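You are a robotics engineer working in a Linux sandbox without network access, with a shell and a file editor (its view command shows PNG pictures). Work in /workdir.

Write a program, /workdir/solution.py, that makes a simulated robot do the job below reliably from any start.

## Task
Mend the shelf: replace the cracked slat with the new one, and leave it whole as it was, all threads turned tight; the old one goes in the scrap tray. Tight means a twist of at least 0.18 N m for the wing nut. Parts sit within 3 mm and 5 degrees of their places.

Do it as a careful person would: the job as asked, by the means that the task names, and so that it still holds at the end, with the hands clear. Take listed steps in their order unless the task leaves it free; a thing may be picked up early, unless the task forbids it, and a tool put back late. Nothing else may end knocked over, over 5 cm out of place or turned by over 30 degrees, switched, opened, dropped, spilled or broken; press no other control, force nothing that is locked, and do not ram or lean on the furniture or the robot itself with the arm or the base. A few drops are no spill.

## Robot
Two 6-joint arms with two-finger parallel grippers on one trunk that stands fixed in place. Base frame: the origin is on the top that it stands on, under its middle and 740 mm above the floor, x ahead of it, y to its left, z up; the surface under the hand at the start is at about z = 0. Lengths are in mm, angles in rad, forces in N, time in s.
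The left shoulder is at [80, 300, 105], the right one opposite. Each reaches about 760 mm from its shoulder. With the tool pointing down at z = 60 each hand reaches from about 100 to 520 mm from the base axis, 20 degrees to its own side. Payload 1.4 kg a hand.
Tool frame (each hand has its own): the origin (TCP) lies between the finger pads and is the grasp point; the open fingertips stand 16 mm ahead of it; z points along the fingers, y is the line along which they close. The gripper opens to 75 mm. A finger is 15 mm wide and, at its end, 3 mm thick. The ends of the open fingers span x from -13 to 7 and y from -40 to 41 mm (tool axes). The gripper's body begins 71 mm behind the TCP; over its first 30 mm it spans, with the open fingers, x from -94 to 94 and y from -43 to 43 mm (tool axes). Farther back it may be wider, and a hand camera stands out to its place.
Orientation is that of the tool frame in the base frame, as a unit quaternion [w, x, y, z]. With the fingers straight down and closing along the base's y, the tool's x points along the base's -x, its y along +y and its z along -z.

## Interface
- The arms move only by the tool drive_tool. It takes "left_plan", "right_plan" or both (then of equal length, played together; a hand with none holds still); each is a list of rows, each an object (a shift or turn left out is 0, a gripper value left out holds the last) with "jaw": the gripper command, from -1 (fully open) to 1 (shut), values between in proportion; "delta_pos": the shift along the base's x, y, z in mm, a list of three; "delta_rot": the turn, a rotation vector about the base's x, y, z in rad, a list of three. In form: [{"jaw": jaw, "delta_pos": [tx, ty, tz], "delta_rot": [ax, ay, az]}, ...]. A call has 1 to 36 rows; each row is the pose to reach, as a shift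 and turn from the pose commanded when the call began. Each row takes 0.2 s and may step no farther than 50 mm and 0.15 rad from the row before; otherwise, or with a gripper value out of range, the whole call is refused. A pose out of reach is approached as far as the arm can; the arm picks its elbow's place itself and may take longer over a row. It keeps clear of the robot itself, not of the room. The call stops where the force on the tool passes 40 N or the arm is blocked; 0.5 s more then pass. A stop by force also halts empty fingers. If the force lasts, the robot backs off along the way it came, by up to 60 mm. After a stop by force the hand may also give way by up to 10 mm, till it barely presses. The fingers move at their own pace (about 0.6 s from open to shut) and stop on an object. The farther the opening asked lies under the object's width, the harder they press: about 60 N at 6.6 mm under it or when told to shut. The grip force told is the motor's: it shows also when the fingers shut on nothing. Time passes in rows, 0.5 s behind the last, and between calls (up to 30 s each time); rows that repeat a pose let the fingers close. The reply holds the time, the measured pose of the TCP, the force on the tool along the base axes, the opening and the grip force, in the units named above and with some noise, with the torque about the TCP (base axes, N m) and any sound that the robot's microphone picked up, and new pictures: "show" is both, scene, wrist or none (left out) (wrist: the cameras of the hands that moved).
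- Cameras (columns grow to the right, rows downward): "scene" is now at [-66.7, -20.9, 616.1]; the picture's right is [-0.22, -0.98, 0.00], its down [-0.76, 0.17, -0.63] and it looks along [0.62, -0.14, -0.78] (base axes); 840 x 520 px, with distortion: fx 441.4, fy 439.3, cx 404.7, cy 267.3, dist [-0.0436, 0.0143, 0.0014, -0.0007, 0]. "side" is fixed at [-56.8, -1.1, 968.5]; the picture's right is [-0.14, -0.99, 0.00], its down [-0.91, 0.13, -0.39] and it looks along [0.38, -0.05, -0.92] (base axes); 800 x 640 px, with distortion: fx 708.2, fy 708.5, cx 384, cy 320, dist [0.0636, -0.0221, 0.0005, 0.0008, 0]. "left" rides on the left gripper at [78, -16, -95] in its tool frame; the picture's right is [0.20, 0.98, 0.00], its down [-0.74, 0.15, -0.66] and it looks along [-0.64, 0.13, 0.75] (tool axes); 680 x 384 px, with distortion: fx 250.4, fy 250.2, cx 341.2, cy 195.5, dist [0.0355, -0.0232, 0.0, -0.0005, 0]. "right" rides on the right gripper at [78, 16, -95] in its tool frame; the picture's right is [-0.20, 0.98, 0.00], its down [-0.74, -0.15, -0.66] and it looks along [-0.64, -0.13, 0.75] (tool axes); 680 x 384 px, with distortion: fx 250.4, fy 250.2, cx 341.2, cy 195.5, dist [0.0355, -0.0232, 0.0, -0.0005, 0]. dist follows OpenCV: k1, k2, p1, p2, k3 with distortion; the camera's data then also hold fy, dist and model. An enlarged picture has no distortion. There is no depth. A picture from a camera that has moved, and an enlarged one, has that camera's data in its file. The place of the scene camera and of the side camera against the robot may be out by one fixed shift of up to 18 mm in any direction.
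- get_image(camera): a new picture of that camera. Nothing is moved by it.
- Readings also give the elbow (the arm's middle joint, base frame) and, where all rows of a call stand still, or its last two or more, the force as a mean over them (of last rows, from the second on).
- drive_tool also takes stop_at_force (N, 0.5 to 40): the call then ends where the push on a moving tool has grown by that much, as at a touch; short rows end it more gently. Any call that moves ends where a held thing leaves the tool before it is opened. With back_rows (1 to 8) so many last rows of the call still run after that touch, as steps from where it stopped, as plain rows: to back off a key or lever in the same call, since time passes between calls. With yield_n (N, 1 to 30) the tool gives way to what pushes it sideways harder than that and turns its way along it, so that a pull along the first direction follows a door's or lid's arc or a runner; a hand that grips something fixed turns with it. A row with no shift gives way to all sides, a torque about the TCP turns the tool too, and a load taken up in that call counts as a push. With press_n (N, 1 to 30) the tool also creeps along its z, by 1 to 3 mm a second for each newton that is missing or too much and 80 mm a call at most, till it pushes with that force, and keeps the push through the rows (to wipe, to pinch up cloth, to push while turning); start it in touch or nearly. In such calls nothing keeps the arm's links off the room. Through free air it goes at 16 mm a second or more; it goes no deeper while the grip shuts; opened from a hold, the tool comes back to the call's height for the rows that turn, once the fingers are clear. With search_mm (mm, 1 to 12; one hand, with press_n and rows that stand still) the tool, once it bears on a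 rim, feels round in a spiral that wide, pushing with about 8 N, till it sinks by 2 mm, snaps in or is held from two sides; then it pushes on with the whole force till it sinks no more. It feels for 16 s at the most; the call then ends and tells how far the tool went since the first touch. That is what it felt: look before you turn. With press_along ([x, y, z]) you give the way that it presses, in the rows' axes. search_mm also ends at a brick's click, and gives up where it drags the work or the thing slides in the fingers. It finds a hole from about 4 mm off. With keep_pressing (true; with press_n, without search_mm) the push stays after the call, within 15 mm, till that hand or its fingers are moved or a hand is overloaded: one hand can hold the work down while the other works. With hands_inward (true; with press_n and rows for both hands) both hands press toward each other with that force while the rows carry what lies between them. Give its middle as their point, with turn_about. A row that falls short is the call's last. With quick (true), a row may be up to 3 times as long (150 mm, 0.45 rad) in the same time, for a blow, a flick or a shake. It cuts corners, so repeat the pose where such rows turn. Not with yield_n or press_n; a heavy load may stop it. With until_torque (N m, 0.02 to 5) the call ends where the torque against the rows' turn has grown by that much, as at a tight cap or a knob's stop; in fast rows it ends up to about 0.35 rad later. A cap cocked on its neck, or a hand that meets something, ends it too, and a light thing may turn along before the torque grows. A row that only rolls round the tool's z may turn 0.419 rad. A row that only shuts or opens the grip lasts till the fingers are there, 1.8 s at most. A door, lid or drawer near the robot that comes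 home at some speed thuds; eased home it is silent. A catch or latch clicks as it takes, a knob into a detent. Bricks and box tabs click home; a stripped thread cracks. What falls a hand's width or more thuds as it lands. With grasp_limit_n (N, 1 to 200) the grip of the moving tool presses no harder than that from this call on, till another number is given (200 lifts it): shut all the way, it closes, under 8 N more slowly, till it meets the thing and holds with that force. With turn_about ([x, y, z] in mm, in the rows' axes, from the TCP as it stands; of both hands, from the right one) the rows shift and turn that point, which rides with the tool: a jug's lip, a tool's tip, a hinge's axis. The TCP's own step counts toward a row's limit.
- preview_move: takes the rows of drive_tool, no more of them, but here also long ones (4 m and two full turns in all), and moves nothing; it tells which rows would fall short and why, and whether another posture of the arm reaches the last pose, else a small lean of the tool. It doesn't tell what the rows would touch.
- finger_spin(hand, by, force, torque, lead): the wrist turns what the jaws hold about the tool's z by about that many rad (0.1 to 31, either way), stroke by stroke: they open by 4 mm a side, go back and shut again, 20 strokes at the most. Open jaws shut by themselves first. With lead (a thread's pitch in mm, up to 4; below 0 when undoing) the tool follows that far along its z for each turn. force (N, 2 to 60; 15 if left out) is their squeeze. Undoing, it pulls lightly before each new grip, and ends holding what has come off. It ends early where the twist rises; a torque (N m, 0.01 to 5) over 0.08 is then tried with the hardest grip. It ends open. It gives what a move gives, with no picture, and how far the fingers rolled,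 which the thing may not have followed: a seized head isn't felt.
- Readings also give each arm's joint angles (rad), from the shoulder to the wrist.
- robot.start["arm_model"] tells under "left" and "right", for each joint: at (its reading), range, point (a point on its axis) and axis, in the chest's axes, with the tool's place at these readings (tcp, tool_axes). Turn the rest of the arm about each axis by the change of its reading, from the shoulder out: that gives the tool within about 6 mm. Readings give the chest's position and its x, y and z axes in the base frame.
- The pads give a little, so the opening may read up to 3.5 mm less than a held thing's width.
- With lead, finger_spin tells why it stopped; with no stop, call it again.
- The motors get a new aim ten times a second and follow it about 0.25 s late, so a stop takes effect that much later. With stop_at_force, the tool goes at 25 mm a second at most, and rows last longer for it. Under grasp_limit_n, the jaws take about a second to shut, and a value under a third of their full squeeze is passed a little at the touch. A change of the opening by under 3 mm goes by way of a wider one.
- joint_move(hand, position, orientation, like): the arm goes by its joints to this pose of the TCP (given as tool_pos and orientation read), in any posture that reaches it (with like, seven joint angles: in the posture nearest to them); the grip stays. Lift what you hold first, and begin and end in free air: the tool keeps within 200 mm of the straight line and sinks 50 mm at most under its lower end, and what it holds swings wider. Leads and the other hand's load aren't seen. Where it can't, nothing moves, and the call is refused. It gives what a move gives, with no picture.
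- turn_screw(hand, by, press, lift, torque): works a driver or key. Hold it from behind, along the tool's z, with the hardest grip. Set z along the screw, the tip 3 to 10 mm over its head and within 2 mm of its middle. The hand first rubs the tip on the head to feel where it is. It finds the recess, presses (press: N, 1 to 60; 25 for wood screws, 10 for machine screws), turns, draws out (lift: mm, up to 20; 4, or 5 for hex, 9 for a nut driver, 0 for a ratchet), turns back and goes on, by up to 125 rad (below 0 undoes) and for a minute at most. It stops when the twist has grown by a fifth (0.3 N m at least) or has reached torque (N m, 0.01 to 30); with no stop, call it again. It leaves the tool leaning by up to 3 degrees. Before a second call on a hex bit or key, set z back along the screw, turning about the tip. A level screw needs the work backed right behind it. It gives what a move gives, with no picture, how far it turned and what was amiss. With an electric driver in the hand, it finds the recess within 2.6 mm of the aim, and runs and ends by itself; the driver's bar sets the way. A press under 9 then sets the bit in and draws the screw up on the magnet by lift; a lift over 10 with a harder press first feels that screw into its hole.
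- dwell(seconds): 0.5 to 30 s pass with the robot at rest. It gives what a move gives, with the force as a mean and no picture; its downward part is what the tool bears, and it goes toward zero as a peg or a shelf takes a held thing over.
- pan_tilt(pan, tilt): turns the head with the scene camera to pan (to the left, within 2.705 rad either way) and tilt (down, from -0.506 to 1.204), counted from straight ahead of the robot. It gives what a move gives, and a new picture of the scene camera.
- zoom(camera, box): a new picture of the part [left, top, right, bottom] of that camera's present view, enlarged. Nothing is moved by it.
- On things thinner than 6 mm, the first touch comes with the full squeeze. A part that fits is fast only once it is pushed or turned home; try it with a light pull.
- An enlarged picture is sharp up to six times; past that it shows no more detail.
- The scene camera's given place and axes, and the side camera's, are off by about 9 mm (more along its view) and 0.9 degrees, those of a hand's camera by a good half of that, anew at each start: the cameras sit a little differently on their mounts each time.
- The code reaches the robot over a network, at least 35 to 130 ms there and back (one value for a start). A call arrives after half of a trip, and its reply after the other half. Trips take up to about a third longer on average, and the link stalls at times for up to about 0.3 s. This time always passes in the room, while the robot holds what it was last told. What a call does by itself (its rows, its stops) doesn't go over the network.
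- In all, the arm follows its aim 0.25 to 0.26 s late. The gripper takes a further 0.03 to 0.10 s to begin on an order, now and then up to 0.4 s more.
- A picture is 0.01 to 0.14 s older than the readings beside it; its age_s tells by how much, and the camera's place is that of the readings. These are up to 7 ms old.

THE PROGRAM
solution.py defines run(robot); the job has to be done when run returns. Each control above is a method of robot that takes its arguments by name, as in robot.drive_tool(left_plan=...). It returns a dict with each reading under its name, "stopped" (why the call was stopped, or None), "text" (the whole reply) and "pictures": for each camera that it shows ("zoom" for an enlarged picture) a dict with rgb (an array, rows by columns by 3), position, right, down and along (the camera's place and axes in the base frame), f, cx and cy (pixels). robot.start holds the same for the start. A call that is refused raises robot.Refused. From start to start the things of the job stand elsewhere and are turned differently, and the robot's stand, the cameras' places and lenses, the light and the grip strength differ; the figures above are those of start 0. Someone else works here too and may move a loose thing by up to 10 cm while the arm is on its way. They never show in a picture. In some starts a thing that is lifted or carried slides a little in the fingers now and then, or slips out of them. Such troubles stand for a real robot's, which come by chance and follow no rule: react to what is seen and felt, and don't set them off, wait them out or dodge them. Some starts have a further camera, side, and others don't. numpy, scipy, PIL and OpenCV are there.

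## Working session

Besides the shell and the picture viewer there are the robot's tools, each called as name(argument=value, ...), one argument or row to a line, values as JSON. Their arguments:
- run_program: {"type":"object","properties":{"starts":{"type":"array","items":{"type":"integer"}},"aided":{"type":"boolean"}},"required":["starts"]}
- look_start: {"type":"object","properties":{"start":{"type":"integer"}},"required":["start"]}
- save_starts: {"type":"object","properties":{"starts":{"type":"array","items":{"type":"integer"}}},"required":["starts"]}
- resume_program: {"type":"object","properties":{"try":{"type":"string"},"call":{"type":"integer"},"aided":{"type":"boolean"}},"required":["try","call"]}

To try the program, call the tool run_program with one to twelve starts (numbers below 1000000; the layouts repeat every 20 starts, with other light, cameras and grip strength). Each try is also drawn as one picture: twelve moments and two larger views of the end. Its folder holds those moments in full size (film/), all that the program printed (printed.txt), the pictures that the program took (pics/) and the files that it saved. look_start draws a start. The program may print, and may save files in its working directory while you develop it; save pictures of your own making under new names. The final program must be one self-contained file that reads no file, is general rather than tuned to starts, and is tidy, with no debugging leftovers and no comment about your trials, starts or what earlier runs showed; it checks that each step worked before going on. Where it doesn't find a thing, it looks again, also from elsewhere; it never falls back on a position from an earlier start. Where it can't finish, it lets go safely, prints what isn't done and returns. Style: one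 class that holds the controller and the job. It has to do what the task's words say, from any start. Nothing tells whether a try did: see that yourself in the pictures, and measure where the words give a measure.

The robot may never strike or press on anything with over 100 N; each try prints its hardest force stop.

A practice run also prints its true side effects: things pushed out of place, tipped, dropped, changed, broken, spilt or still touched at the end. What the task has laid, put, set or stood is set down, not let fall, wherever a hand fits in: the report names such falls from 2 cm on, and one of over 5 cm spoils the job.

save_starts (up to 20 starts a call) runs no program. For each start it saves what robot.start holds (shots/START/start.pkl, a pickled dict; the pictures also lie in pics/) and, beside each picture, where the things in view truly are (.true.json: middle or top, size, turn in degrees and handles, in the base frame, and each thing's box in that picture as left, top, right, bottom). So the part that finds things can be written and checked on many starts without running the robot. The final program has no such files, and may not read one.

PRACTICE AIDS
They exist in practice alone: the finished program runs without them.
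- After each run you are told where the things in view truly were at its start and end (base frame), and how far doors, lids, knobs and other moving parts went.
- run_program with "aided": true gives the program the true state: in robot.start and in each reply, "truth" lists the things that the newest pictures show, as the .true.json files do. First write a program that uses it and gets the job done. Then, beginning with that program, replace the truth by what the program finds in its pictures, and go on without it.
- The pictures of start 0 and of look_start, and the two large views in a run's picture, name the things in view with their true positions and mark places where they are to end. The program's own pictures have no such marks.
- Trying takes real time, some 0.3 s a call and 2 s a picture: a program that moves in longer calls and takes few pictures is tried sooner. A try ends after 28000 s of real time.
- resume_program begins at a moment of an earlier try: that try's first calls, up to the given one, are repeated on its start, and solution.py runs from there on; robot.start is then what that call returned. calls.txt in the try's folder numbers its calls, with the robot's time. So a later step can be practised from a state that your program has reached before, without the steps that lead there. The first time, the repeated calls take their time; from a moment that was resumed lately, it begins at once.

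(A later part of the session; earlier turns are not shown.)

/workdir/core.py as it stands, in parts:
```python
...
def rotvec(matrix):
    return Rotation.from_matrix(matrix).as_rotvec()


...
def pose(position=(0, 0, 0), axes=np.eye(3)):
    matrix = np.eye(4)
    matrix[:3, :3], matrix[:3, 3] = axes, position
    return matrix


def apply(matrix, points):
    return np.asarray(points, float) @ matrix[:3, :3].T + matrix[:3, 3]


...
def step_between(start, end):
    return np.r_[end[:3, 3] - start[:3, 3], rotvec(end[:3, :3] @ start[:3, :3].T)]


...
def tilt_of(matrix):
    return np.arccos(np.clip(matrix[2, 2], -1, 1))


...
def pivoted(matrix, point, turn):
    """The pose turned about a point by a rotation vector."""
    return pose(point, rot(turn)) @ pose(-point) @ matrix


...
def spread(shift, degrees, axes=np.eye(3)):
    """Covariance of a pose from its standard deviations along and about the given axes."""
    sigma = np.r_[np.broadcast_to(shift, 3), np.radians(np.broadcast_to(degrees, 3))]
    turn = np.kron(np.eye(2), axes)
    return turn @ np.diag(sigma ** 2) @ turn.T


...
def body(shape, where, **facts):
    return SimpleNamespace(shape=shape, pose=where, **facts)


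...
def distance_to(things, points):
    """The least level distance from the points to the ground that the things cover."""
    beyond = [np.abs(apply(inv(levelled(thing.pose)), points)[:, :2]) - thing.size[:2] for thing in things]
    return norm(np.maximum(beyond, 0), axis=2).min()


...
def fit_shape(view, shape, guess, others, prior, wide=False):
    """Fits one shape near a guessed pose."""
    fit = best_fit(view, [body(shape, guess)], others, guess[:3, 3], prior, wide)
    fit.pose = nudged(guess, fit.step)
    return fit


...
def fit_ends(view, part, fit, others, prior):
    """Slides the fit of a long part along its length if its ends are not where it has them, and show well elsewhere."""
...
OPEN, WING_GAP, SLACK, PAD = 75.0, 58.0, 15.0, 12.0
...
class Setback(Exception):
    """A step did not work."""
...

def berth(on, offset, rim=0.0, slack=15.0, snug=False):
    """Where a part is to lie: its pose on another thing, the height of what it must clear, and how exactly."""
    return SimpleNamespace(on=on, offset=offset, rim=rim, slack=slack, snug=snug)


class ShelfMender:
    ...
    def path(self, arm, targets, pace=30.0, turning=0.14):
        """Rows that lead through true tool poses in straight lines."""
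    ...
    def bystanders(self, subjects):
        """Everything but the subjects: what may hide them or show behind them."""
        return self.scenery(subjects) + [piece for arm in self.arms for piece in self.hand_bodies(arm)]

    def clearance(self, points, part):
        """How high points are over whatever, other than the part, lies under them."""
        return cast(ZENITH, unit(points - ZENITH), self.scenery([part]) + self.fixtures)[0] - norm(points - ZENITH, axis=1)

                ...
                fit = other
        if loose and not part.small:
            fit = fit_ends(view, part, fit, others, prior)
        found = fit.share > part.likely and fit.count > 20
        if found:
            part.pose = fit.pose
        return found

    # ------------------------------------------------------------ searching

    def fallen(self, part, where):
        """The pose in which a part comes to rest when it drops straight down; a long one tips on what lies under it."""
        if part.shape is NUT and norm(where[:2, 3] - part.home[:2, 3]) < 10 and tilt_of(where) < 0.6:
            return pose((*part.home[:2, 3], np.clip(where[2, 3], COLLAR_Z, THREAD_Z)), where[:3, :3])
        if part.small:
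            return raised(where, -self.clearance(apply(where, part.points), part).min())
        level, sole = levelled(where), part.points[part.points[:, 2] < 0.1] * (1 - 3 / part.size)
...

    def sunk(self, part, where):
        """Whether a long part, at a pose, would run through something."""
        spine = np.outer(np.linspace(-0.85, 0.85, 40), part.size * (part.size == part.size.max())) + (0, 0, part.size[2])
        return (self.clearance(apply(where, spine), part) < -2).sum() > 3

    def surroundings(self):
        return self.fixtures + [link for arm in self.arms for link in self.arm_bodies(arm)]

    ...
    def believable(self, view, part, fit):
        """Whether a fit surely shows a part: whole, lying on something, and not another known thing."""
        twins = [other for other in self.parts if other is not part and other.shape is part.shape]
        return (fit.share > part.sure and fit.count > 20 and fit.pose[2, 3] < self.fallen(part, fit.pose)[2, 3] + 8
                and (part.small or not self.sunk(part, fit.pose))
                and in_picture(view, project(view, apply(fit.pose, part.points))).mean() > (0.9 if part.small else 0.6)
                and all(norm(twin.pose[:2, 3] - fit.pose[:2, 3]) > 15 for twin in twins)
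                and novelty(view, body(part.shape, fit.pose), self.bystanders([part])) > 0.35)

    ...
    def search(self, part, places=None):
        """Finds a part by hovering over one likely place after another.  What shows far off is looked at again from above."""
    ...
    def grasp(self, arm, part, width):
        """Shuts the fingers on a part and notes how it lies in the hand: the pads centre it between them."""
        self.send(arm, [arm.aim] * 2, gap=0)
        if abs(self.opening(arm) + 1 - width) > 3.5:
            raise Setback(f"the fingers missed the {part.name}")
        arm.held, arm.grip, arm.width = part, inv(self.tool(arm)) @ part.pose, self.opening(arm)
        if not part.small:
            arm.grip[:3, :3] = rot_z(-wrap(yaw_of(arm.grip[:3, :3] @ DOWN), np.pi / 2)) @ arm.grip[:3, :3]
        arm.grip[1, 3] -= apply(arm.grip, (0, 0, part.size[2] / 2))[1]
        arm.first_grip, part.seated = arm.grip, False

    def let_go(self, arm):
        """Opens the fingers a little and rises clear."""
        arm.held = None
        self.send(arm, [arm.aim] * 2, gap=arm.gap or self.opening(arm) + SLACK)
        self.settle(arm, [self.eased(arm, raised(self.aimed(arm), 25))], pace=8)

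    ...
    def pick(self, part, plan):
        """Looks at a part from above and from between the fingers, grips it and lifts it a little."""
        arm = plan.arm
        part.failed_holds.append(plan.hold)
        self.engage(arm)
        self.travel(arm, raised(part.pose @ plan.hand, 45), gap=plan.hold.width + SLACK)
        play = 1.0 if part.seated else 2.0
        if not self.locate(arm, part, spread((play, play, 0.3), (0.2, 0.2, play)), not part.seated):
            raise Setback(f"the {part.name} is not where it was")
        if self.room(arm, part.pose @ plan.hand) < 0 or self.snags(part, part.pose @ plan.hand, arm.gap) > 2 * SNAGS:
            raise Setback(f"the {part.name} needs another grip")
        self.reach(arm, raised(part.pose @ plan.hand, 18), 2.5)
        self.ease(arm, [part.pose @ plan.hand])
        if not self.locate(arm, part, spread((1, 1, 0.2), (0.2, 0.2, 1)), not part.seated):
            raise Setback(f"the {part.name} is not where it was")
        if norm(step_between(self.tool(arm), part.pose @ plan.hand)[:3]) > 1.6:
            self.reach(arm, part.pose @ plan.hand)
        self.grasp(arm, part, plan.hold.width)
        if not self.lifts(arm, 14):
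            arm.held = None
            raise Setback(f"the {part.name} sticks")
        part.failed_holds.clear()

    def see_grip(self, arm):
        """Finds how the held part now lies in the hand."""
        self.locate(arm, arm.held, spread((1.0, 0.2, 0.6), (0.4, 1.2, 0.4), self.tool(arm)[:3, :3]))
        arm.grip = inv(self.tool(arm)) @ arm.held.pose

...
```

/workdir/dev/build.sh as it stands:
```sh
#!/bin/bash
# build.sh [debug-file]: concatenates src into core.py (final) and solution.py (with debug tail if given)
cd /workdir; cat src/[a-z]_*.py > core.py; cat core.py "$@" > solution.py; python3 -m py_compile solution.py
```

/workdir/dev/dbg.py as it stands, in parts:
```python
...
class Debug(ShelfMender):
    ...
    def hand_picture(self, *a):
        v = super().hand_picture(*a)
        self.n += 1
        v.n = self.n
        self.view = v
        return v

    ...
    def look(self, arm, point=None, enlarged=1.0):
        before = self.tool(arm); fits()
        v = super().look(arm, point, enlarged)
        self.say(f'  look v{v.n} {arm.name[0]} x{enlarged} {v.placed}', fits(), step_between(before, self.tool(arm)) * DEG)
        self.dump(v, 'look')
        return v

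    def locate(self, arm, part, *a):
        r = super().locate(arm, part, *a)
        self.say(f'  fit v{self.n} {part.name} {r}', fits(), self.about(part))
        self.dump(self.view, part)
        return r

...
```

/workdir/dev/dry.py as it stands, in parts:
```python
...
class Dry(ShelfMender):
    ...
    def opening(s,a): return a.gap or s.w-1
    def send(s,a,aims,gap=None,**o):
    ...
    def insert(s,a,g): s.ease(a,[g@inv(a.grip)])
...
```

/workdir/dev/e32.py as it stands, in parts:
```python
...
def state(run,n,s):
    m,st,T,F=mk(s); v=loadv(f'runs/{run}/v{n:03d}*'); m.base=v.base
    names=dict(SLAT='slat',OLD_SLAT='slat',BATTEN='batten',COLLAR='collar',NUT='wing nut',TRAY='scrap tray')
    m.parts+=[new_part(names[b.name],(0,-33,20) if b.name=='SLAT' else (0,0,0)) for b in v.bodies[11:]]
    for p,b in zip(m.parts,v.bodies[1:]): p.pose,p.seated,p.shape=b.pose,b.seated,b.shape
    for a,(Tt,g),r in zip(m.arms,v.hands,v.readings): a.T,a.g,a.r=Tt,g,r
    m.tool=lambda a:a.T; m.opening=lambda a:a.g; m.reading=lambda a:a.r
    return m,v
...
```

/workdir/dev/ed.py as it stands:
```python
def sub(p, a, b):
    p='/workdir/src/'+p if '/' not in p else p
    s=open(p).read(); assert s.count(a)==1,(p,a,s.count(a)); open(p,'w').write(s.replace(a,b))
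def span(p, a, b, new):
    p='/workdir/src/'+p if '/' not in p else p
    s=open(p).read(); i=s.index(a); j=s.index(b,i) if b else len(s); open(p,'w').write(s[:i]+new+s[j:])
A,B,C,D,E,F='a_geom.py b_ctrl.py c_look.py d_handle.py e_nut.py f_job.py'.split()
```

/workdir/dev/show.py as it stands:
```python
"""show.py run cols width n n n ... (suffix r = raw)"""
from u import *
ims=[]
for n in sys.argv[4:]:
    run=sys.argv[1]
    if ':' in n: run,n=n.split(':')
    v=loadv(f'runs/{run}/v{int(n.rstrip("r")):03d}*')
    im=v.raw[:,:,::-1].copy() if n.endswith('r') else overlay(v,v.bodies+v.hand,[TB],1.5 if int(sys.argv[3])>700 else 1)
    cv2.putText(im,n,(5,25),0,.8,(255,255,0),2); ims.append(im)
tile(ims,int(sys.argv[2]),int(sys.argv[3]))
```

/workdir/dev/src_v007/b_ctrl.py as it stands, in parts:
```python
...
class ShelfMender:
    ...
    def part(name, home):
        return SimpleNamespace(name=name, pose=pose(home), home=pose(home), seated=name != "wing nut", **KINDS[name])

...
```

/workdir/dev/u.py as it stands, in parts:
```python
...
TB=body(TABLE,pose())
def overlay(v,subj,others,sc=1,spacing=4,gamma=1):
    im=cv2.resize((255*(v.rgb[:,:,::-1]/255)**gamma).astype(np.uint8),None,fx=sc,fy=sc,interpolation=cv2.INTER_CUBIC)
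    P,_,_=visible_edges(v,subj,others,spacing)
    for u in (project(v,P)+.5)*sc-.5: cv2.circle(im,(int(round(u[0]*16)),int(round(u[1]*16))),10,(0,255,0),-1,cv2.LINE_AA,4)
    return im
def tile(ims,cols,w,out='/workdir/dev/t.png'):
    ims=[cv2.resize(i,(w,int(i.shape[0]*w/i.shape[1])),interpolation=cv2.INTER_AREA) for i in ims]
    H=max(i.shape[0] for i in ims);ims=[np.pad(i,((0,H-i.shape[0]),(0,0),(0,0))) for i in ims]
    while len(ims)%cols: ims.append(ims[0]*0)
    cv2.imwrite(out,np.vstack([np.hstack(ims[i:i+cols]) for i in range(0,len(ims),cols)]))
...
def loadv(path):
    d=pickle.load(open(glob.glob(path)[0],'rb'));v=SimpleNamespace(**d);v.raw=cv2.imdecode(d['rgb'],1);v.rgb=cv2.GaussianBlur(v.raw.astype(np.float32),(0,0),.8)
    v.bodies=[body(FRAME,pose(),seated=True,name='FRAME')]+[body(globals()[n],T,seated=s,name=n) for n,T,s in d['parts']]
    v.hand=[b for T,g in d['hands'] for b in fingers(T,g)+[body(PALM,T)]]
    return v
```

```bash
cd /workdir; sed -n 434,814p runs/013_start42/log.txt | grep "fit v\|grasp\|SETBACK\|> \|choose" | cut -c1-165 | awk 'NR<16 || (NR>23 && NR<46) || NR>84'; python3 dev/show.py 013_start42 2 700 137 138 138r 139
```

```text
413 1108s  > seat batten
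413 1108s   > pick batten
415 1117s     fit v127 batten True 0.85/130 [-239.9 127.4 1.6 y-0.0 t0.4] true [-240.  126.    0.] y0 t0
418 1124s     fit v128 batten True 0.91/137 [-240.3 127.0 1.5 y-0.0 t0.4] true [-240.  126.    0.] y0 t0
419 1125s    < grasp None [-240.3 127.0 1.5 y-0.0 t0.4] true [-239.  126.    0.] y0 t0 gap 27.5 F [-0.3 -1.5 -0.4] Tz -0.01
421 1128s   > place right
423 1131s      fit v130 batten True 0.86/100 [-241.6 118.8 78.4 y-0.0 t2.6] true [-241.  118.   69.] y0 t3
425 1137s      fit v131 batten True 0.77/116 0.74/73 0.72/92 [-94.7 -1.4 78.0 y-0.0 t1.0] true [-95.  -2.  75.] y0 t1
427 1141s     fit v132 batten True 0.68/54 0.67/82 0.57/63 [-92.6 0.2 74.0 y-0.0 t0.2] true [-93.   0.  73.] y0 t0
436 1162s     fit v133 batten True 0.63/96 0.81/126 [-93.6 -2.5 35.1 y-0.1 t3.7] true [-94.   0.  32.] y0 t0
436 1162s   > pick batten
438 1166s     fit v134 batten True 0.71/113 0.71/112 [-94.0 -2.4 35.1 y0.1 t3.8] true [-94.   0.  32.] y0 t0
441 1174s     fit v135 batten True 0.55/88 0.66/95 [-94.6 -2.7 35.1 y-0.4 t3.9] true [-94.   0.  32.] y0 t0
443 1179s    < grasp None [-94.6 -2.7 35.1 y-0.4 t3.9] true [-94.   0.  32.] y0 t0 gap 27.7 F [1.1 1.5 1.3] Tz 0.00
445 1182s   > place right
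471 1254s     fit v145 batten True 0.72/105 0.71/103 0.71/103 [-92.1 2.1 66.9 y-0.1 t2.9] true [-92.   5.  56.] y0 t5
474 1264s     fit v146 batten True 0.72/101 0.70/100 0.69/99 [-93.0 1.2 66.9 y-0.1 t2.4] true [-93.   4.  57.] y0 t5
477 1275s     fit v147 batten True 0.73/103 0.73/102 0.72/101 [-93.3 0.9 66.8 y0.0 t2.3] true [-93.   3.  58.] y0 t5
480 1285s     fit v148 batten True 0.74/102 0.74/102 0.72/101 [-93.6 0.4 66.8 y-0.0 t2.3] true [-93.   3.  58.] y0 t5
482 1295s   !! SETBACK in place the batten does not go in
482 1295s   > empty_hand
484 1299s    > place right
486 1300s       fit v150 batten True 0.72/70 0.72/70 0.70/69 [-108.2 -6.5 77.9 y-0.4 t2.5] true [-107.   -4.   72.] y0 t9
488 1305s       fit v151 batten True 0.92/127 [-173.6 -0.7 76.4 y-0.1 t2.1] true [-172.    2.   70.] y0 t9
495 1319s      fit v152 batten True 0.98/169 [-161.1 2.2 3.5 y0.2 t1.0] true [-160.    4.    0.] y0 t0
495 1319s   > search batten
497 1327s     choose v153 batten True 0.96/147 guess [-162.5 5.2 0.0 y0.2 t0.0] [-160.3 4.6 0.4 y0.2 t0.0] true [-160.    4.    0.] y0 t0
497 1327s   > pick batten
499 1336s     fit v154 batten True 0.90/139 [-161.0 4.9 0.5 y0.3 t0.1] true [-160.    4.    0.] y0 t0
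502 1343s     fit v155 batten True 0.87/125 [-160.7 5.0 0.8 y0.3 t0.1] true [-160.    4.    0.] y0 t0
503 1344s    < grasp None [-160.7 5.0 0.8 y0.3 t0.1] true [-160.    4.    0.] y0 t0 gap 27.5 F [-0.2 -0.1 -0.5] Tz 0.00
505 1347s   > place right
507 1351s      fit v157 batten True 0.94/80 [-164.9 1.0 78.9 y0.4 t1.8] true [-164.    0.   74.] y0 t2
509 1355s      fit v158 batten True 0.71/67 0.71/92 0.69/94 [-94.2 0.2 81.3 y0.2 t0.1] true [-95.  -1.  80.] y0 t0
511 1359s     fit v159 batten True 0.77/105 0.65/53 0.51/69 [-94.1 -0.4 72.1 y0.2 t0.3] true [-95.  -1.  71.] y0 t0
514 1365s     fit v160 batten True 0.65/55 0.62/68 0.57/59 [-91.6 2.1 64.0 y-0.0 t1.0] true [-92.   1.  62.] y0 t1
517 1375s     fit v161 batten True 0.67/56 0.62/63 0.56/58 [-91.4 1.6 64.1 y-0.1 t1.7] true [-92.   0.  60.] y0 t2
619 1638s   > place right
621 1640s      fit v193 batten True 0.71/101 0.63/75 0.57/47 [-97.0 -6.1 78.7 y0.2 t3.3] true [-98.  -4.  73.] y0 t1
623 1644s      fit v194 batten True 0.79/117 0.73/90 0.71/89 [-96.4 -1.3 80.7 y-0.5 t3.8] true [-96.   2.  75.] y0 t4
625 1648s     fit v195 batten True 0.79/121 0.77/120 0.77/120 [-92.5 0.6 73.1 y0.3 t0.5] true [-92.   3.  66.] y1 t7
629 1657s     fit v196 batten True 0.75/106 0.74/107 0.73/106 [-91.0 1.0 67.0 y-0.1 t1.4] true [-91.   4.  59.] y0 t7
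632 1667s     fit v197 batten True 0.75/107 0.74/106 0.73/105 [-91.1 1.0 67.3 y-0.1 t2.2] true [-91.   4.  59.] y0 t6
635 1677s     fit v198 batten True 0.73/106 0.73/106 0.72/106 [-91.4 0.9 67.1 y0.0 t2.4] true [-91.   4.  59.] y0 t6
638 1687s     fit v199 batten True 0.72/105 0.72/105 0.71/105 [-91.5 1.0 66.9 y0.1 t2.6] true [-91.   4.  58.] y0 t6
641 1697s     fit v200 batten True 0.72/106 0.72/106 0.72/105 [-91.5 0.8 66.9 y0.1 t2.6] true [-91.   3.  58.] y0 t6
644 1707s     fit v201 batten True 0.70/104 0.70/104 0.68/103 [-91.3 -0.3 66.9 y-0.1 t2.5] true [-91.   2.  57.] y0 t6
650 1725s     fit v202 batten True 0.72/94 0.71/92 0.69/92 [-94.3 -3.1 37.0 y-0.0 t0.3] true [-94.   0.  32.] y0 t7
653 1735s     fit v203 batten True 0.73/96 0.70/67 0.69/67 [-94.2 -3.3 36.5 y-0.0 t0.5] true [-94.   0.  32.] y0 t6
656 1745s     fit v204 batten True 0.71/95 0.68/94 0.67/93 [-93.9 -3.4 36.8 y0.1 t0.4] true [-94.   0.  32.] y0 t5
658 1755s   !! SETBACK in place the batten does not go in
658 1755s   > empty_hand
660 1759s    > place right
662 1761s       fit v206 batten True 0.73/72 0.71/69 0.70/70 [-96.5 -3.9 80.6 y-0.4 t1.6] true [-96.   0.  73.] y0 t5
664 1766s       fit v207 batten True 0.85/76 [-164.8 -0.6 82.3 y0.1 t0.4] true [-164.    4.   75.] y0 t5
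670 1778s      fit v208 batten True 0.99/171 [-162.5 1.4 3.8 y0.5 t0.7] true [-162.    5.    0.] y0 t0
670 1778s   > search batten
672 1787s     choose v209 batten True 0.97/151 guess [-164.4 4.3 0.0 y0.5 t0.0] [-161.7 5.1 0.4 y0.2 t0.0] true [-162.    5.    0.] y0 t0
672 1787s   > pick batten
674 1797s     fit v210 batten True 0.89/136 [-163.1 5.1 0.6 y0.3 t0.2] true [-162.    5.    0.] y0 t0
677 1803s     fit v211 batten True 0.86/123 [-161.9 4.9 0.9 y0.3 t0.2] true [-162.    5.    0.] y0 t0
678 1805s    < grasp None [-161.9 4.9 0.9 y0.3 t0.2] true [-162.    5.    0.] y0 t0 gap 27.8 F [ 1.1  2.4 -0.5] Tz 0.01
680 1808s   > place right
682 1811s      fit v213 batten True 0.91/86 [-166.0 -0.3 78.4 y0.3 t1.9] true [-166.    0.   73.] y0 t2
684 1815s      fit v214 batten True 0.80/119 0.72/70 0.72/95 [-94.6 -1.8 79.4 y-0.1 t0.7] true [-95.  -1.  77.] y0 t1
686 1820s     fit v215 batten True 0.74/101 0.65/52 0.52/69 [-95.0 0.8 72.9 y0.0 t0.1] true [-95.   1.  72.] y0 t0
690 1829s     fit v216 batten True 0.67/55 0.64/65 0.52/58 [-91.9 1.7 64.2 y0.1 t0.8] true [-92.   2.  63.] y0 t1
693 1839s     fit v217 batten True 0.65/65 0.63/52 0.50/64 [-92.0 1.4 64.2 y-0.2 t1.6] true [-93.   2.  61.] y0 t2
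701 1862s     fit v218 batten True 0.75/100 0.83/128 [-94.6 0.0 33.0 y-0.1 t0.1] true [-95.   0.  32.] y0 t0
```

View /workdir/dev/t.png

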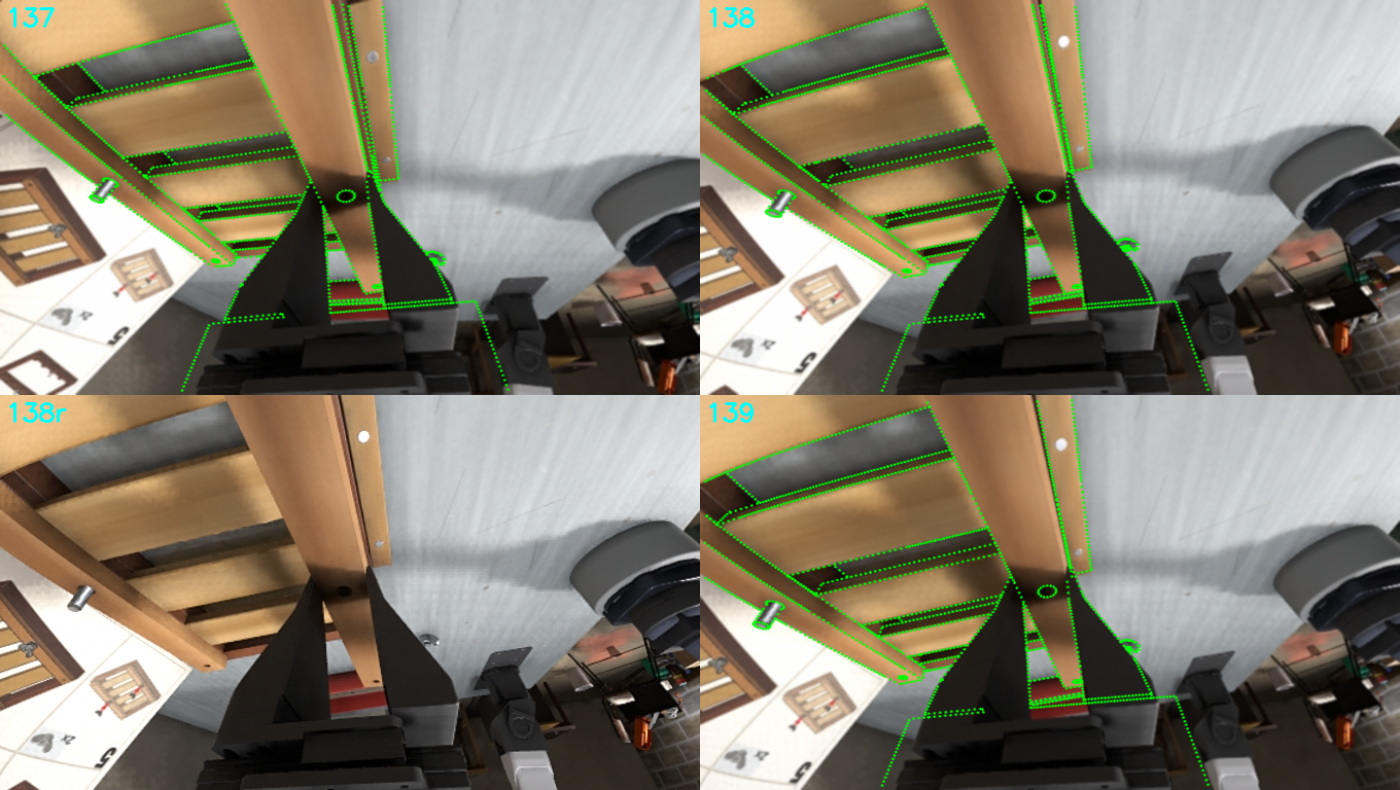

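```bash
cd /workdir; cat > dev/e43.py <<'EOF'
from u import *
for n in (130,131,132,133,134,135,137,138,139,140,150,193,194,195):
    v=loadv(f'runs/013_start42/v{n}.pkl'); b=v.bodies[1+v.tag]; T=v.hands[0][0]
    g=inv(T)@b.pose
    print(n,'part rotvec',np.degrees(rotvec(b.pose[:3,:3])),'tool y in part',g[1,:3],g[:3,3], 'tool y',T[:3,1])
v=loadv('runs/013_start42/v133.pkl'); b=v.bodies[1+v.tag]
others=[o for o in v.bodies if o is not b]+v.hand+[TB]
ims=[overlay(v,[body(b.shape,p)],others,3)[0:900,600:1350] for p in (b.pose,pose((-94,0,32)))]+[cv2.resize(v.raw[:,:,::-1],None,fx=3,fy=3,interpolation=cv2.INTER_CUBIC)[0:900,600:1350]]
tile(ims,3,560)
EOF
python3 dev/e43.py
```

```text
130 part rotvec [-2.55  0.44 -0.04] tool y in part [-1. -0. -0.] [ 1.65 -0.07 20.69] tool y [-1.    0.    0.01]
131 part rotvec [-0.59  0.81 -0.02] tool y in part [-1. -0. -0.] [ 1.62 -0.08 20.63] tool y [-1.   -0.    0.01]
132 part rotvec [ 0.12 -0.17 -0.04] tool y in part [-1. -0. -0.] [ 1.65 -0.09 20.67] tool y [-1.  0. -0.]
133 part rotvec [-0.27 -3.74 -0.08] tool y in part [-1.   -0.    0.07] [ 7.35 -1.34 41.09] tool y [-1. -0.  0.]
134 part rotvec [-0.3 -3.8  0.1] tool y in part [-1.  0. -0.] [ 9.61  4.67 65.04] tool y [-1.    0.   -0.07]
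135 part rotvec [-0.38 -3.84 -0.45] tool y in part [-1.   -0.01 -0.  ] [ 3.14  1.36 19.88] tool y [-1.   -0.   -0.07]
137 part rotvec [-1.43 -7.11 -0.24] tool y in part [-1.    0.    0.07] [ 1.48  0.45 19.06] tool y [-1.    0.01 -0.05]
138 part rotvec [-0.02 -0.41  0.11] tool y in part [-1.    0.    0.08] [ 1.53  0.44 19.07] tool y [-1.    0.    0.07]
139 part rotvec [-0.81  0.44 -0.39] tool y in part [-1.   -0.    0.07] [ 4.11  1.69 15.68] tool y [-1.    0.01  0.08]
140 part rotvec [ 0.76 -1.24 -0.12] tool y in part [-1.   -0.    0.07] [ 4.39  1.44 16.02] tool y [-1.    0.    0.05]
150 part rotvec [-0.47  2.49 -0.44] tool y in part [-1.   -0.    0.08] [ 1.44  0.22 19.02] tool y [-0.99  0.01  0.12]
193 part rotvec [-1.14 -3.09  0.16] tool y in part [-1.  0. -0.] [ 1.78  0.06 20.28] tool y [-1.    0.   -0.06]
194 part rotvec [-0.27 -3.82 -0.54] tool y in part [-1.   -0.    0.07] [ 2.18  0.52 19.91] tool y [-1.    0.01  0.  ]
195 part rotvec [ 0.05 -0.53  0.32] tool y in part [-1.   -0.    0.07] [ 2.25  0.51 19.86] tool y [-1.   -0.01  0.06]
```

View /workdir/dev/t.png

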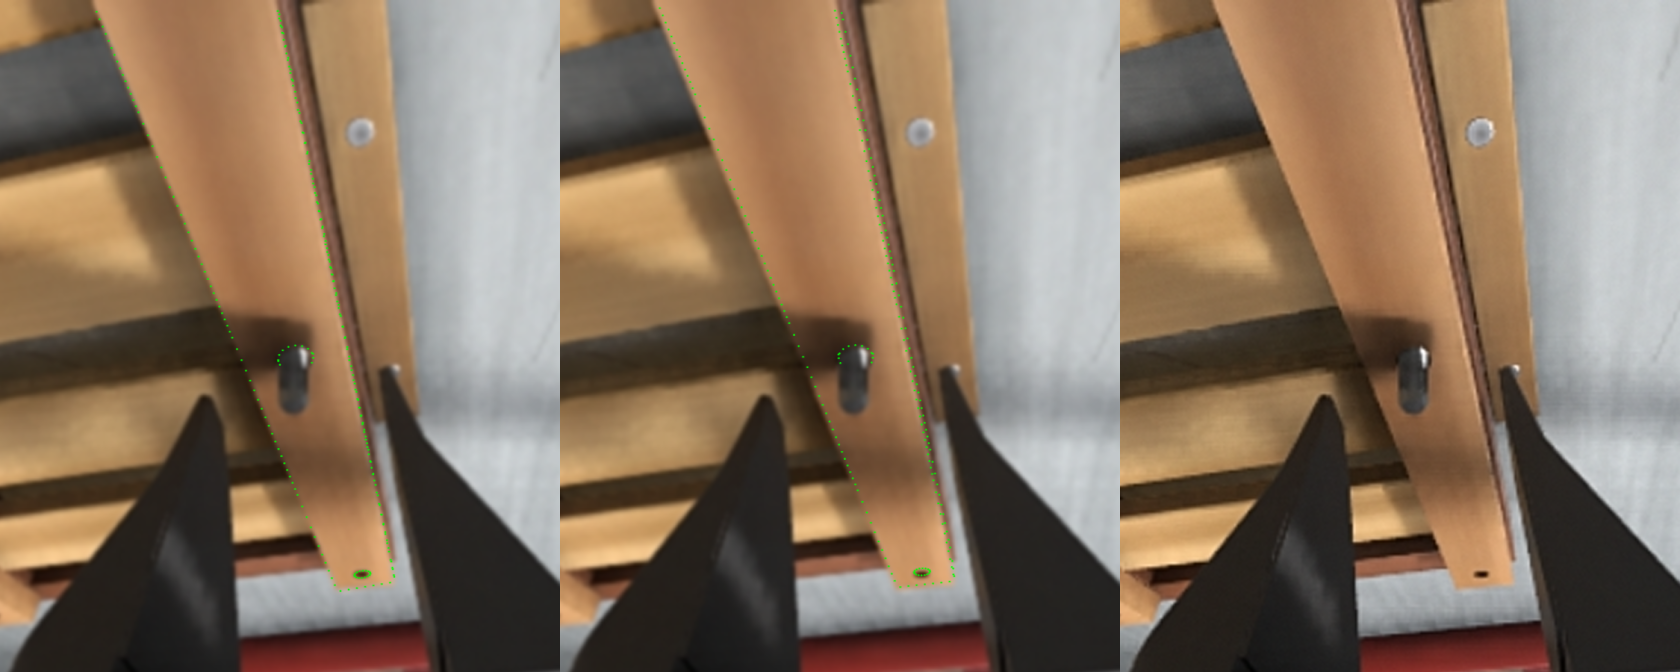

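```bash
cd /workdir; cat > /tmp/p1.py <<'EOF'
import sys; sys.path.insert(0,'dev')
from ed import *
span(C,'    def locate(','    # ------------------------------------------------------------ searching','''    def rival_fits(self, arm, view, part, wider):
        """Fits of a part farther from where it is thought to be; a held part may have swung between the pads."""
        others, tool = self.bystanders([part]), self.tool(arm)
        angles = np.arange(-0.8, 0.81, 0.1) if part is arm.held else ()
        swung = [pivoted(part.pose, apply(tool, (0, 0, PAD)), tool[:3, 1] * angle) for angle in angles]
        fits = [fit_shape(view, part.shape, guess, others, 0.36 * wider) for guess in swung]
        return fits + [fit_shape(view, part.shape, part.pose, others, wider, True)]

    def outdoes(self, part, rival, fit):
        """Whether a rival fit is clearly better than a fit, truly another, and possible."""
        apart = norm(apply(rival.pose, part.points) - apply(fit.pose, part.points), axis=1).max()
        return (rival.share > max(part.sure, fit.share + 0.15) and rival.count > max(20, 0.8 * fit.count)
                and (part.small or fit.share < part.likely or apart > 6) and not self.sunk(part, rival.pose))

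    def locate(self, arm, part, prior, wider=None, loose=False):
        """Tells whether the hand's camera shows a part within the prior or, clearly better, near it; notes its pose."""
        point = apply(part.pose, (0, 0, 8))
        view = self.look(arm, point, 2.0 if part.small and distance_to([self.frame], [point]) == 0 else 1.0)
        if wider is None:
            prior, wider = prior + view.doubt, 25 * prior + view.doubt
        if part.small:
            view = self.hand_picture(arm, point, 3.5)
        others = self.bystanders([part])
        fit = fit_shape(view, part.shape, part.pose, others, prior)
        if fit.share < 0.8:
            rivals = [rival for rival in self.rival_fits(arm, view, part, wider) if self.outdoes(part, rival, fit)]
            fit = max(rivals, key=lambda rival: rival.share, default=fit)
        if loose and not part.small:
            fit = fit_ends(view, part, fit, others, prior)
        found = fit.share > part.likely and fit.count > 20
        if found:
            part.pose = fit.pose
        return found

''')
span(C,'    def sunk(','    def surroundings','''    def sunk(self, part, where):
        """Whether a part is long and would, at a pose, run through something that stands on the table."""
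        inner = np.maximum(apply(where, part.points * (1 - 5 / part.size)), (-np.inf, -np.inf, 0))
        return not part.small and np.mean(self.clearance(inner, part) < -6) > 0.05

''')
sub(C,'''                and (part.small or not self.sunk(part, fit.pose))
''','''                and not self.sunk(part, fit.pose)
''')
sub(B,'''def berth(''','''def squared(part, grip):
    """A part's pose in the hand as the pads leave it: centred between them and, if it is long, flat against them."""
    if not part.small:
        across = grip[:3, part.size[:2].argmin()]
        grip = pivoted(grip, np.array([0, 0, PAD]), np.cross(across, (0, np.sign(across[1]), 0)))
    return pose((0, -apply(grip, (0, 0, part.size[2] / 2))[1], 0)) @ grip


def berth(''')
span(D,'        """Shuts the fingers on a part and notes','    def let_go','''        """Shuts the fingers on a part and notes how it lies in the hand."""
        self.send(arm, [arm.aim] * 2, gap=0)
        if abs(self.opening(arm) + 1 - width) > 3.5:
            raise Setback(f"the fingers missed the {part.name}")
        arm.held, arm.width, part.seated = part, self.opening(arm), False
        arm.grip = arm.first_grip = squared(part, inv(self.tool(arm)) @ part.pose)

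''')
sub(D,'(0.2, 0.2, play)), not part.seated)','(0.2, 0.2, play)), loose=not part.seated)')
sub(D,'(0.2, 0.2, 1)), not part.seated)','(0.2, 0.2, 1)), loose=not part.seated)')
sub(D,'''        self.locate(arm, arm.held, spread((1.0, 0.2, 0.6), (0.4, 1.2, 0.4), self.tool(arm)[:3, :3]))
''','''        arm.grip, axes = squared(arm.held, arm.grip), self.tool(arm)[:3, :3]
        self.locate(arm, arm.held, spread((1.0, 0.2, 0.6), (0.4, 1.2, 0.4), axes), spread((5, 0.5, 3), (0.5, 6, 1), axes))
''')
EOF
python3 /tmp/p1.py
sed -i 's/def locate(self, arm, part, \*a):/def locate(self, arm, part, *a, **k):/; s/r = super().locate(arm, part, \*a)/r = super().locate(arm, part, *a, **k)/' dev/dbg.py; grep -n "def locate" -A3 dev/dry.py dev/x_drop.py
dev/build.sh dev/dbg.py
cat > dev/e44.py <<'EOF'
"""held long parts: refit from the first grip"""
from e32 import *
import re
def tilt(T): return np.degrees(tilt_of(T))
n=bad=0
for log in sorted(sum([glob.glob(f'runs/{p}*/log.txt') for p in sys.argv[1:]],[])):
    run=log[5:-8]; s=int(run.split('start')[1])%20; held=False; first=None
    for l in open(log):
        if '< grasp' in l: held=True; first=None
        if held and first is None:
            k=re.search(r'look v(\d+) (\w)',l)
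            if k: first=int(k[1]),'rl'.index(k[2])
        k=re.search(r'fit v(\d+) (slat|batten|cracked slat) (\w+) .*\[(\S+) (\S+) (\S+) y(\S+) t(\S+)\] true \[(.*)\] y\S+ t(\d+)',l)
        if not k or not held or first is None: continue
        m,v=state(run,int(k[1]),s); a=m.arms[first[1]]; p=m.parts[v.tag]
        if a.g>2*min(p.size[:2])+3: held=False; continue
        v0=loadv(f'runs/{run}/v{first[0]:03d}.pkl')
        a.held=p; a.grip=squared(p,inv(v0.hands[first[1]][0])@v0.bodies[1+v.tag].pose); g0=a.grip; p.pose=a.T@a.grip; before=tilt(p.pose)
        m.look=lambda *x:v; m.see_grip(a); n+=1
        d=step_between(g0,a.grip)*[1,1,1,57.3,57.3,57.3]
        if abs(tilt(p.pose)-int(k[10]))>2.5 or norm(d[3:])>3 or norm(d[:3])>4: print(run,k[1],k[2],'first %.1f now %.1f logged %s true %s'%(before,tilt(p.pose),k[8],k[10]),d,flush=True)
print(n)
EOF
(timeout 550 python3 dev/e44.py 013 > /tmp/a.txt 2>&1 &  timeout 550 python3 dev/e44.py 012_start2 012_start39 011_start8 011_start6 > /tmp/b.txt 2>&1; wait); cat /tmp/a.txt /tmp/b.txt
```

```text
dev/dry.py:28:    def locate(s,a,p,prior,loose=False):
dev/dry.py-29-        if traceback.extract_stack()[-2].name=='pick' and p.pose[2,3]<2 and a.now[2,3]>45 and s.rng.random()<s.trouble:
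dev/dry.py-30-            for _ in range(30):
dev/dry.py-31-                q=pose(rot_z(s.rng.uniform(0,7))@(s.rng.uniform(50,100),0,0))@p.pose@pose(axes=rot_z(s.rng.uniform(-.5,.5)))
013_start42 138 batten first 4.0 now 3.8 logged 0.4 true 7 [-0.79  0.21  0.68  0.2  -0.13  0.08]
013_start42 139 batten first 4.7 now 4.5 logged 0.9 true 8 [ 1.05  1.52 -1.94  0.24  0.54  0.12]
013_start42 140 batten first 3.2 now 3.1 logged 1.5 true 6 [-0.7   0.2   0.46  0.15  0.    0.17]
013_start42 141 batten first 2.5 now 2.3 logged 2.0 true 5 [-0.69  0.16  0.38  0.11  0.13  0.1 ]
013_start42 143 batten first 2.6 now 2.4 logged 3.1 true 5 [-0.76  0.23  0.49  0.18  0.17  0.21]
013_start42 167 batten first 4.0 now 3.7 logged 0.2 true 7 [-0.69  0.29  0.91  0.29 -0.13  0.2 ]
013_start42 168 batten first 4.2 now 4.0 logged 0.2 true 7 [-0.66  0.3   0.83  0.28 -0.1   0.24]
013_start42 169 batten first 3.7 now 3.6 logged 0.9 true 7 [-0.4   0.19  0.23  0.07  0.08  0.15]
013_start42 170 batten first 3.7 now 3.6 logged 0.9 true 7 [-0.38  0.15  0.17  0.04  0.12  0.1 ]
013_start42 171 batten first 3.4 now 3.3 logged 1.2 true 6 [-0.42  0.2   0.25  0.08  0.14  0.16]
013_start42 172 batten first 3.2 now 3.1 logged 1.5 true 6 [-0.41  0.2   0.26  0.09  0.15  0.18]
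013_start42 173 batten first 2.9 now 2.8 logged 1.8 true 6 [-0.39  0.17  0.23  0.07  0.17  0.12]
013_start42 174 batten first 2.8 now 2.7 logged 1.9 true 6 [-0.35  0.19  0.18  0.06  0.2   0.18]
013_start42 175 batten first 2.9 now 2.8 logged 2.1 true 6 [-0.38  0.13  0.17  0.05  0.23  0.11]
013_start42 176 batten first 3.0 now 2.8 logged 2.2 true 6 [-0.33  0.14  0.18  0.05  0.23  0.12]
013_start42 177 batten first 3.0 now 2.9 logged 2.2 true 6 [-0.36  0.13  0.18  0.05  0.27  0.11]
013_start42 179 batten first 5.1 now 4.9 logged 1.2 true 8 [-0.31  0.44  0.11  0.4   0.49  0.69]
013_start42 180 batten first 4.5 now 4.4 logged 0.1 true 7 [-0.41  0.27  0.3   0.1   0.42  0.27]
013_start42 193 batten first 3.6 now 3.5 logged 3.3 true 1 [-0.23  0.04  0.06 -0.02 -0.22 -0.17]
013_start42 194 batten first 0.5 now 0.0 logged 3.8 true 4 [-0.55  0.25  0.71  0.22 -0.42  0.26]
013_start42 195 batten first 3.6 now 3.4 logged 0.5 true 7 [-0.61  0.27  0.88  0.25 -0.49  0.21]
013_start42 196 batten first 2.9 now 2.9 logged 1.4 true 7 [-0.3   0.11  0.19  0.04 -0.26  0.07]
013_start42 197 batten first 2.4 now 2.3 logged 2.2 true 6 [-0.47  0.23  0.52  0.22 -0.38  0.39]
013_start42 198 batten first 2.2 now 2.2 logged 2.4 true 6 [-0.49  0.26  0.56  0.24 -0.41  0.36]
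013_start42 199 batten first 2.2 now 2.3 logged 2.6 true 6 [-0.48  0.24  0.53  0.24 -0.39  0.43]
013_start42 200 batten first 2.2 now 2.3 logged 2.6 true 6 [-0.34  0.12  0.25  0.11 -0.32  0.22]
013_start42 201 batten first 2.5 now 2.6 logged 2.5 true 6 [-0.26  0.03  0.02 -0.01 -0.24 -0.1 ]
013_start42 202 batten first 4.3 now 4.3 logged 0.3 true 7 [-0. -0. -0.  0. -0. -0.]
013_start50 110 slat first 0.5 now 3.3 logged 2.1 true 3 [-0.07 -0.09 -1.05 -0.02  3.51 -0.07]
011_start6 151 slat first 0.6 now 0.9 logged 1.0 true 23 [0.13 0.1  0.04 0.09 0.33 0.09]
011_start6 152 slat first 0.8 now 0.6 logged 0.2 true 23 [0.01 0.04 0.07 0.05 0.24 0.2 ]
011_start6 153 slat first 0.8 now 0.3 logged 0.3 true 23 [ 0.03  0.04 -0.04  0.07  0.5   0.18]
011_start6 154 slat first 1.1 now 2.0 logged 3.3 true 25 [-0.39 -0.01 -0.41 -0.06  2.9  -0.41]
011_start6 155 slat first 5.4 now 3.6 logged 3.9 true 27 [ 3.03 -0.36  1.34 -0.04  8.86 -0.87]
011_start6 156 slat first 10.4 now 2.7 logged 3.7 true 33 [ 3.1  -0.42  3.41 -0.24 13.09 -1.03]
011_start6 163 slat first 0.9 now 1.0 logged 1.0 true 4 [-0.06 -0.05 -0.06  0.01  0.06  0.32]
011_start6 164 slat first 0.9 now 0.6 logged 0.7 true 5 [-0.32 -0.05 -0.45  0.04  0.66  0.23]
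011_start6 165 slat first 1.7 now 1.5 logged 0.9 true 5 [ 0.08 -0.23 -0.11 -0.18  0.3  -0.12]
011_start6 166 slat first 1.4 now 1.5 logged 1.6 true 5 [-0.11 -0.16 -0.48 -0.04  2.63 -0.01]
011_start6 167 slat first 3.2 now 2.6 logged 2.2 true 5 [-3.25 -0.21 -0.52  0.01  5.66  0.34]
011_start6 168 slat first 7.5 now 3.0 logged 2.8 true 4 [-0.48 -0.16 -1.5   0.08 10.32  0.6 ]
011_start6 169 slat first 12.1 now 3.7 logged 3.0 true 4 [ 0.94 -0.08 -2.19 -0.   15.51  0.78]
011_start6 170 slat first 16.7 now 3.1 logged 15.1 true 3 [-3.8  -0.12 -0.56  0.1  19.53  0.56]
011_start6 171 slat first 33.6 now 33.6 logged 2.1 true 3 [ 0. -0.  0.  0.  0.  0.]
011_start6 172 slat first 33.5 now 2.7 logged 1.9 true 3 [ 2.83 -0.08 -3.    0.04 35.81  0.05]
011_start6 173 slat first 33.7 now 2.2 logged 2.0 true 3 [ 3.28  0.01 -2.55  0.06 35.58  0.24]
011_start6 175 slat first 32.9 now 32.9 logged 1.1 true 5 [-0.  0.  0. -0.  0. -0.]
011_start6 176 slat first 31.1 now 31.1 logged 0.8 true 6 [-0. -0.  0. -0.  0.  0.]
011_start8 144 slat first 0.5 now 32.7 logged 32.7 true 32 [ -6.58  -0.12   1.54  -0.04 -32.27   0.04]
011_start8 146 slat first 0.8 now 32.6 logged 32.9 true 32 [ -6.4   -0.14   2.27  -0.04 -32.04   0.06]
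011_start8 147 slat first 31.6 now 0.2 logged 0.4 true 0 [ -6.47  -0.19   2.39  -0.06 -31.78   0.04]
012_start23 132 slat first 23.7 now 23.7 logged 7.7 true 8 [ 0.  0.  0. -0. -0. -0.]
```

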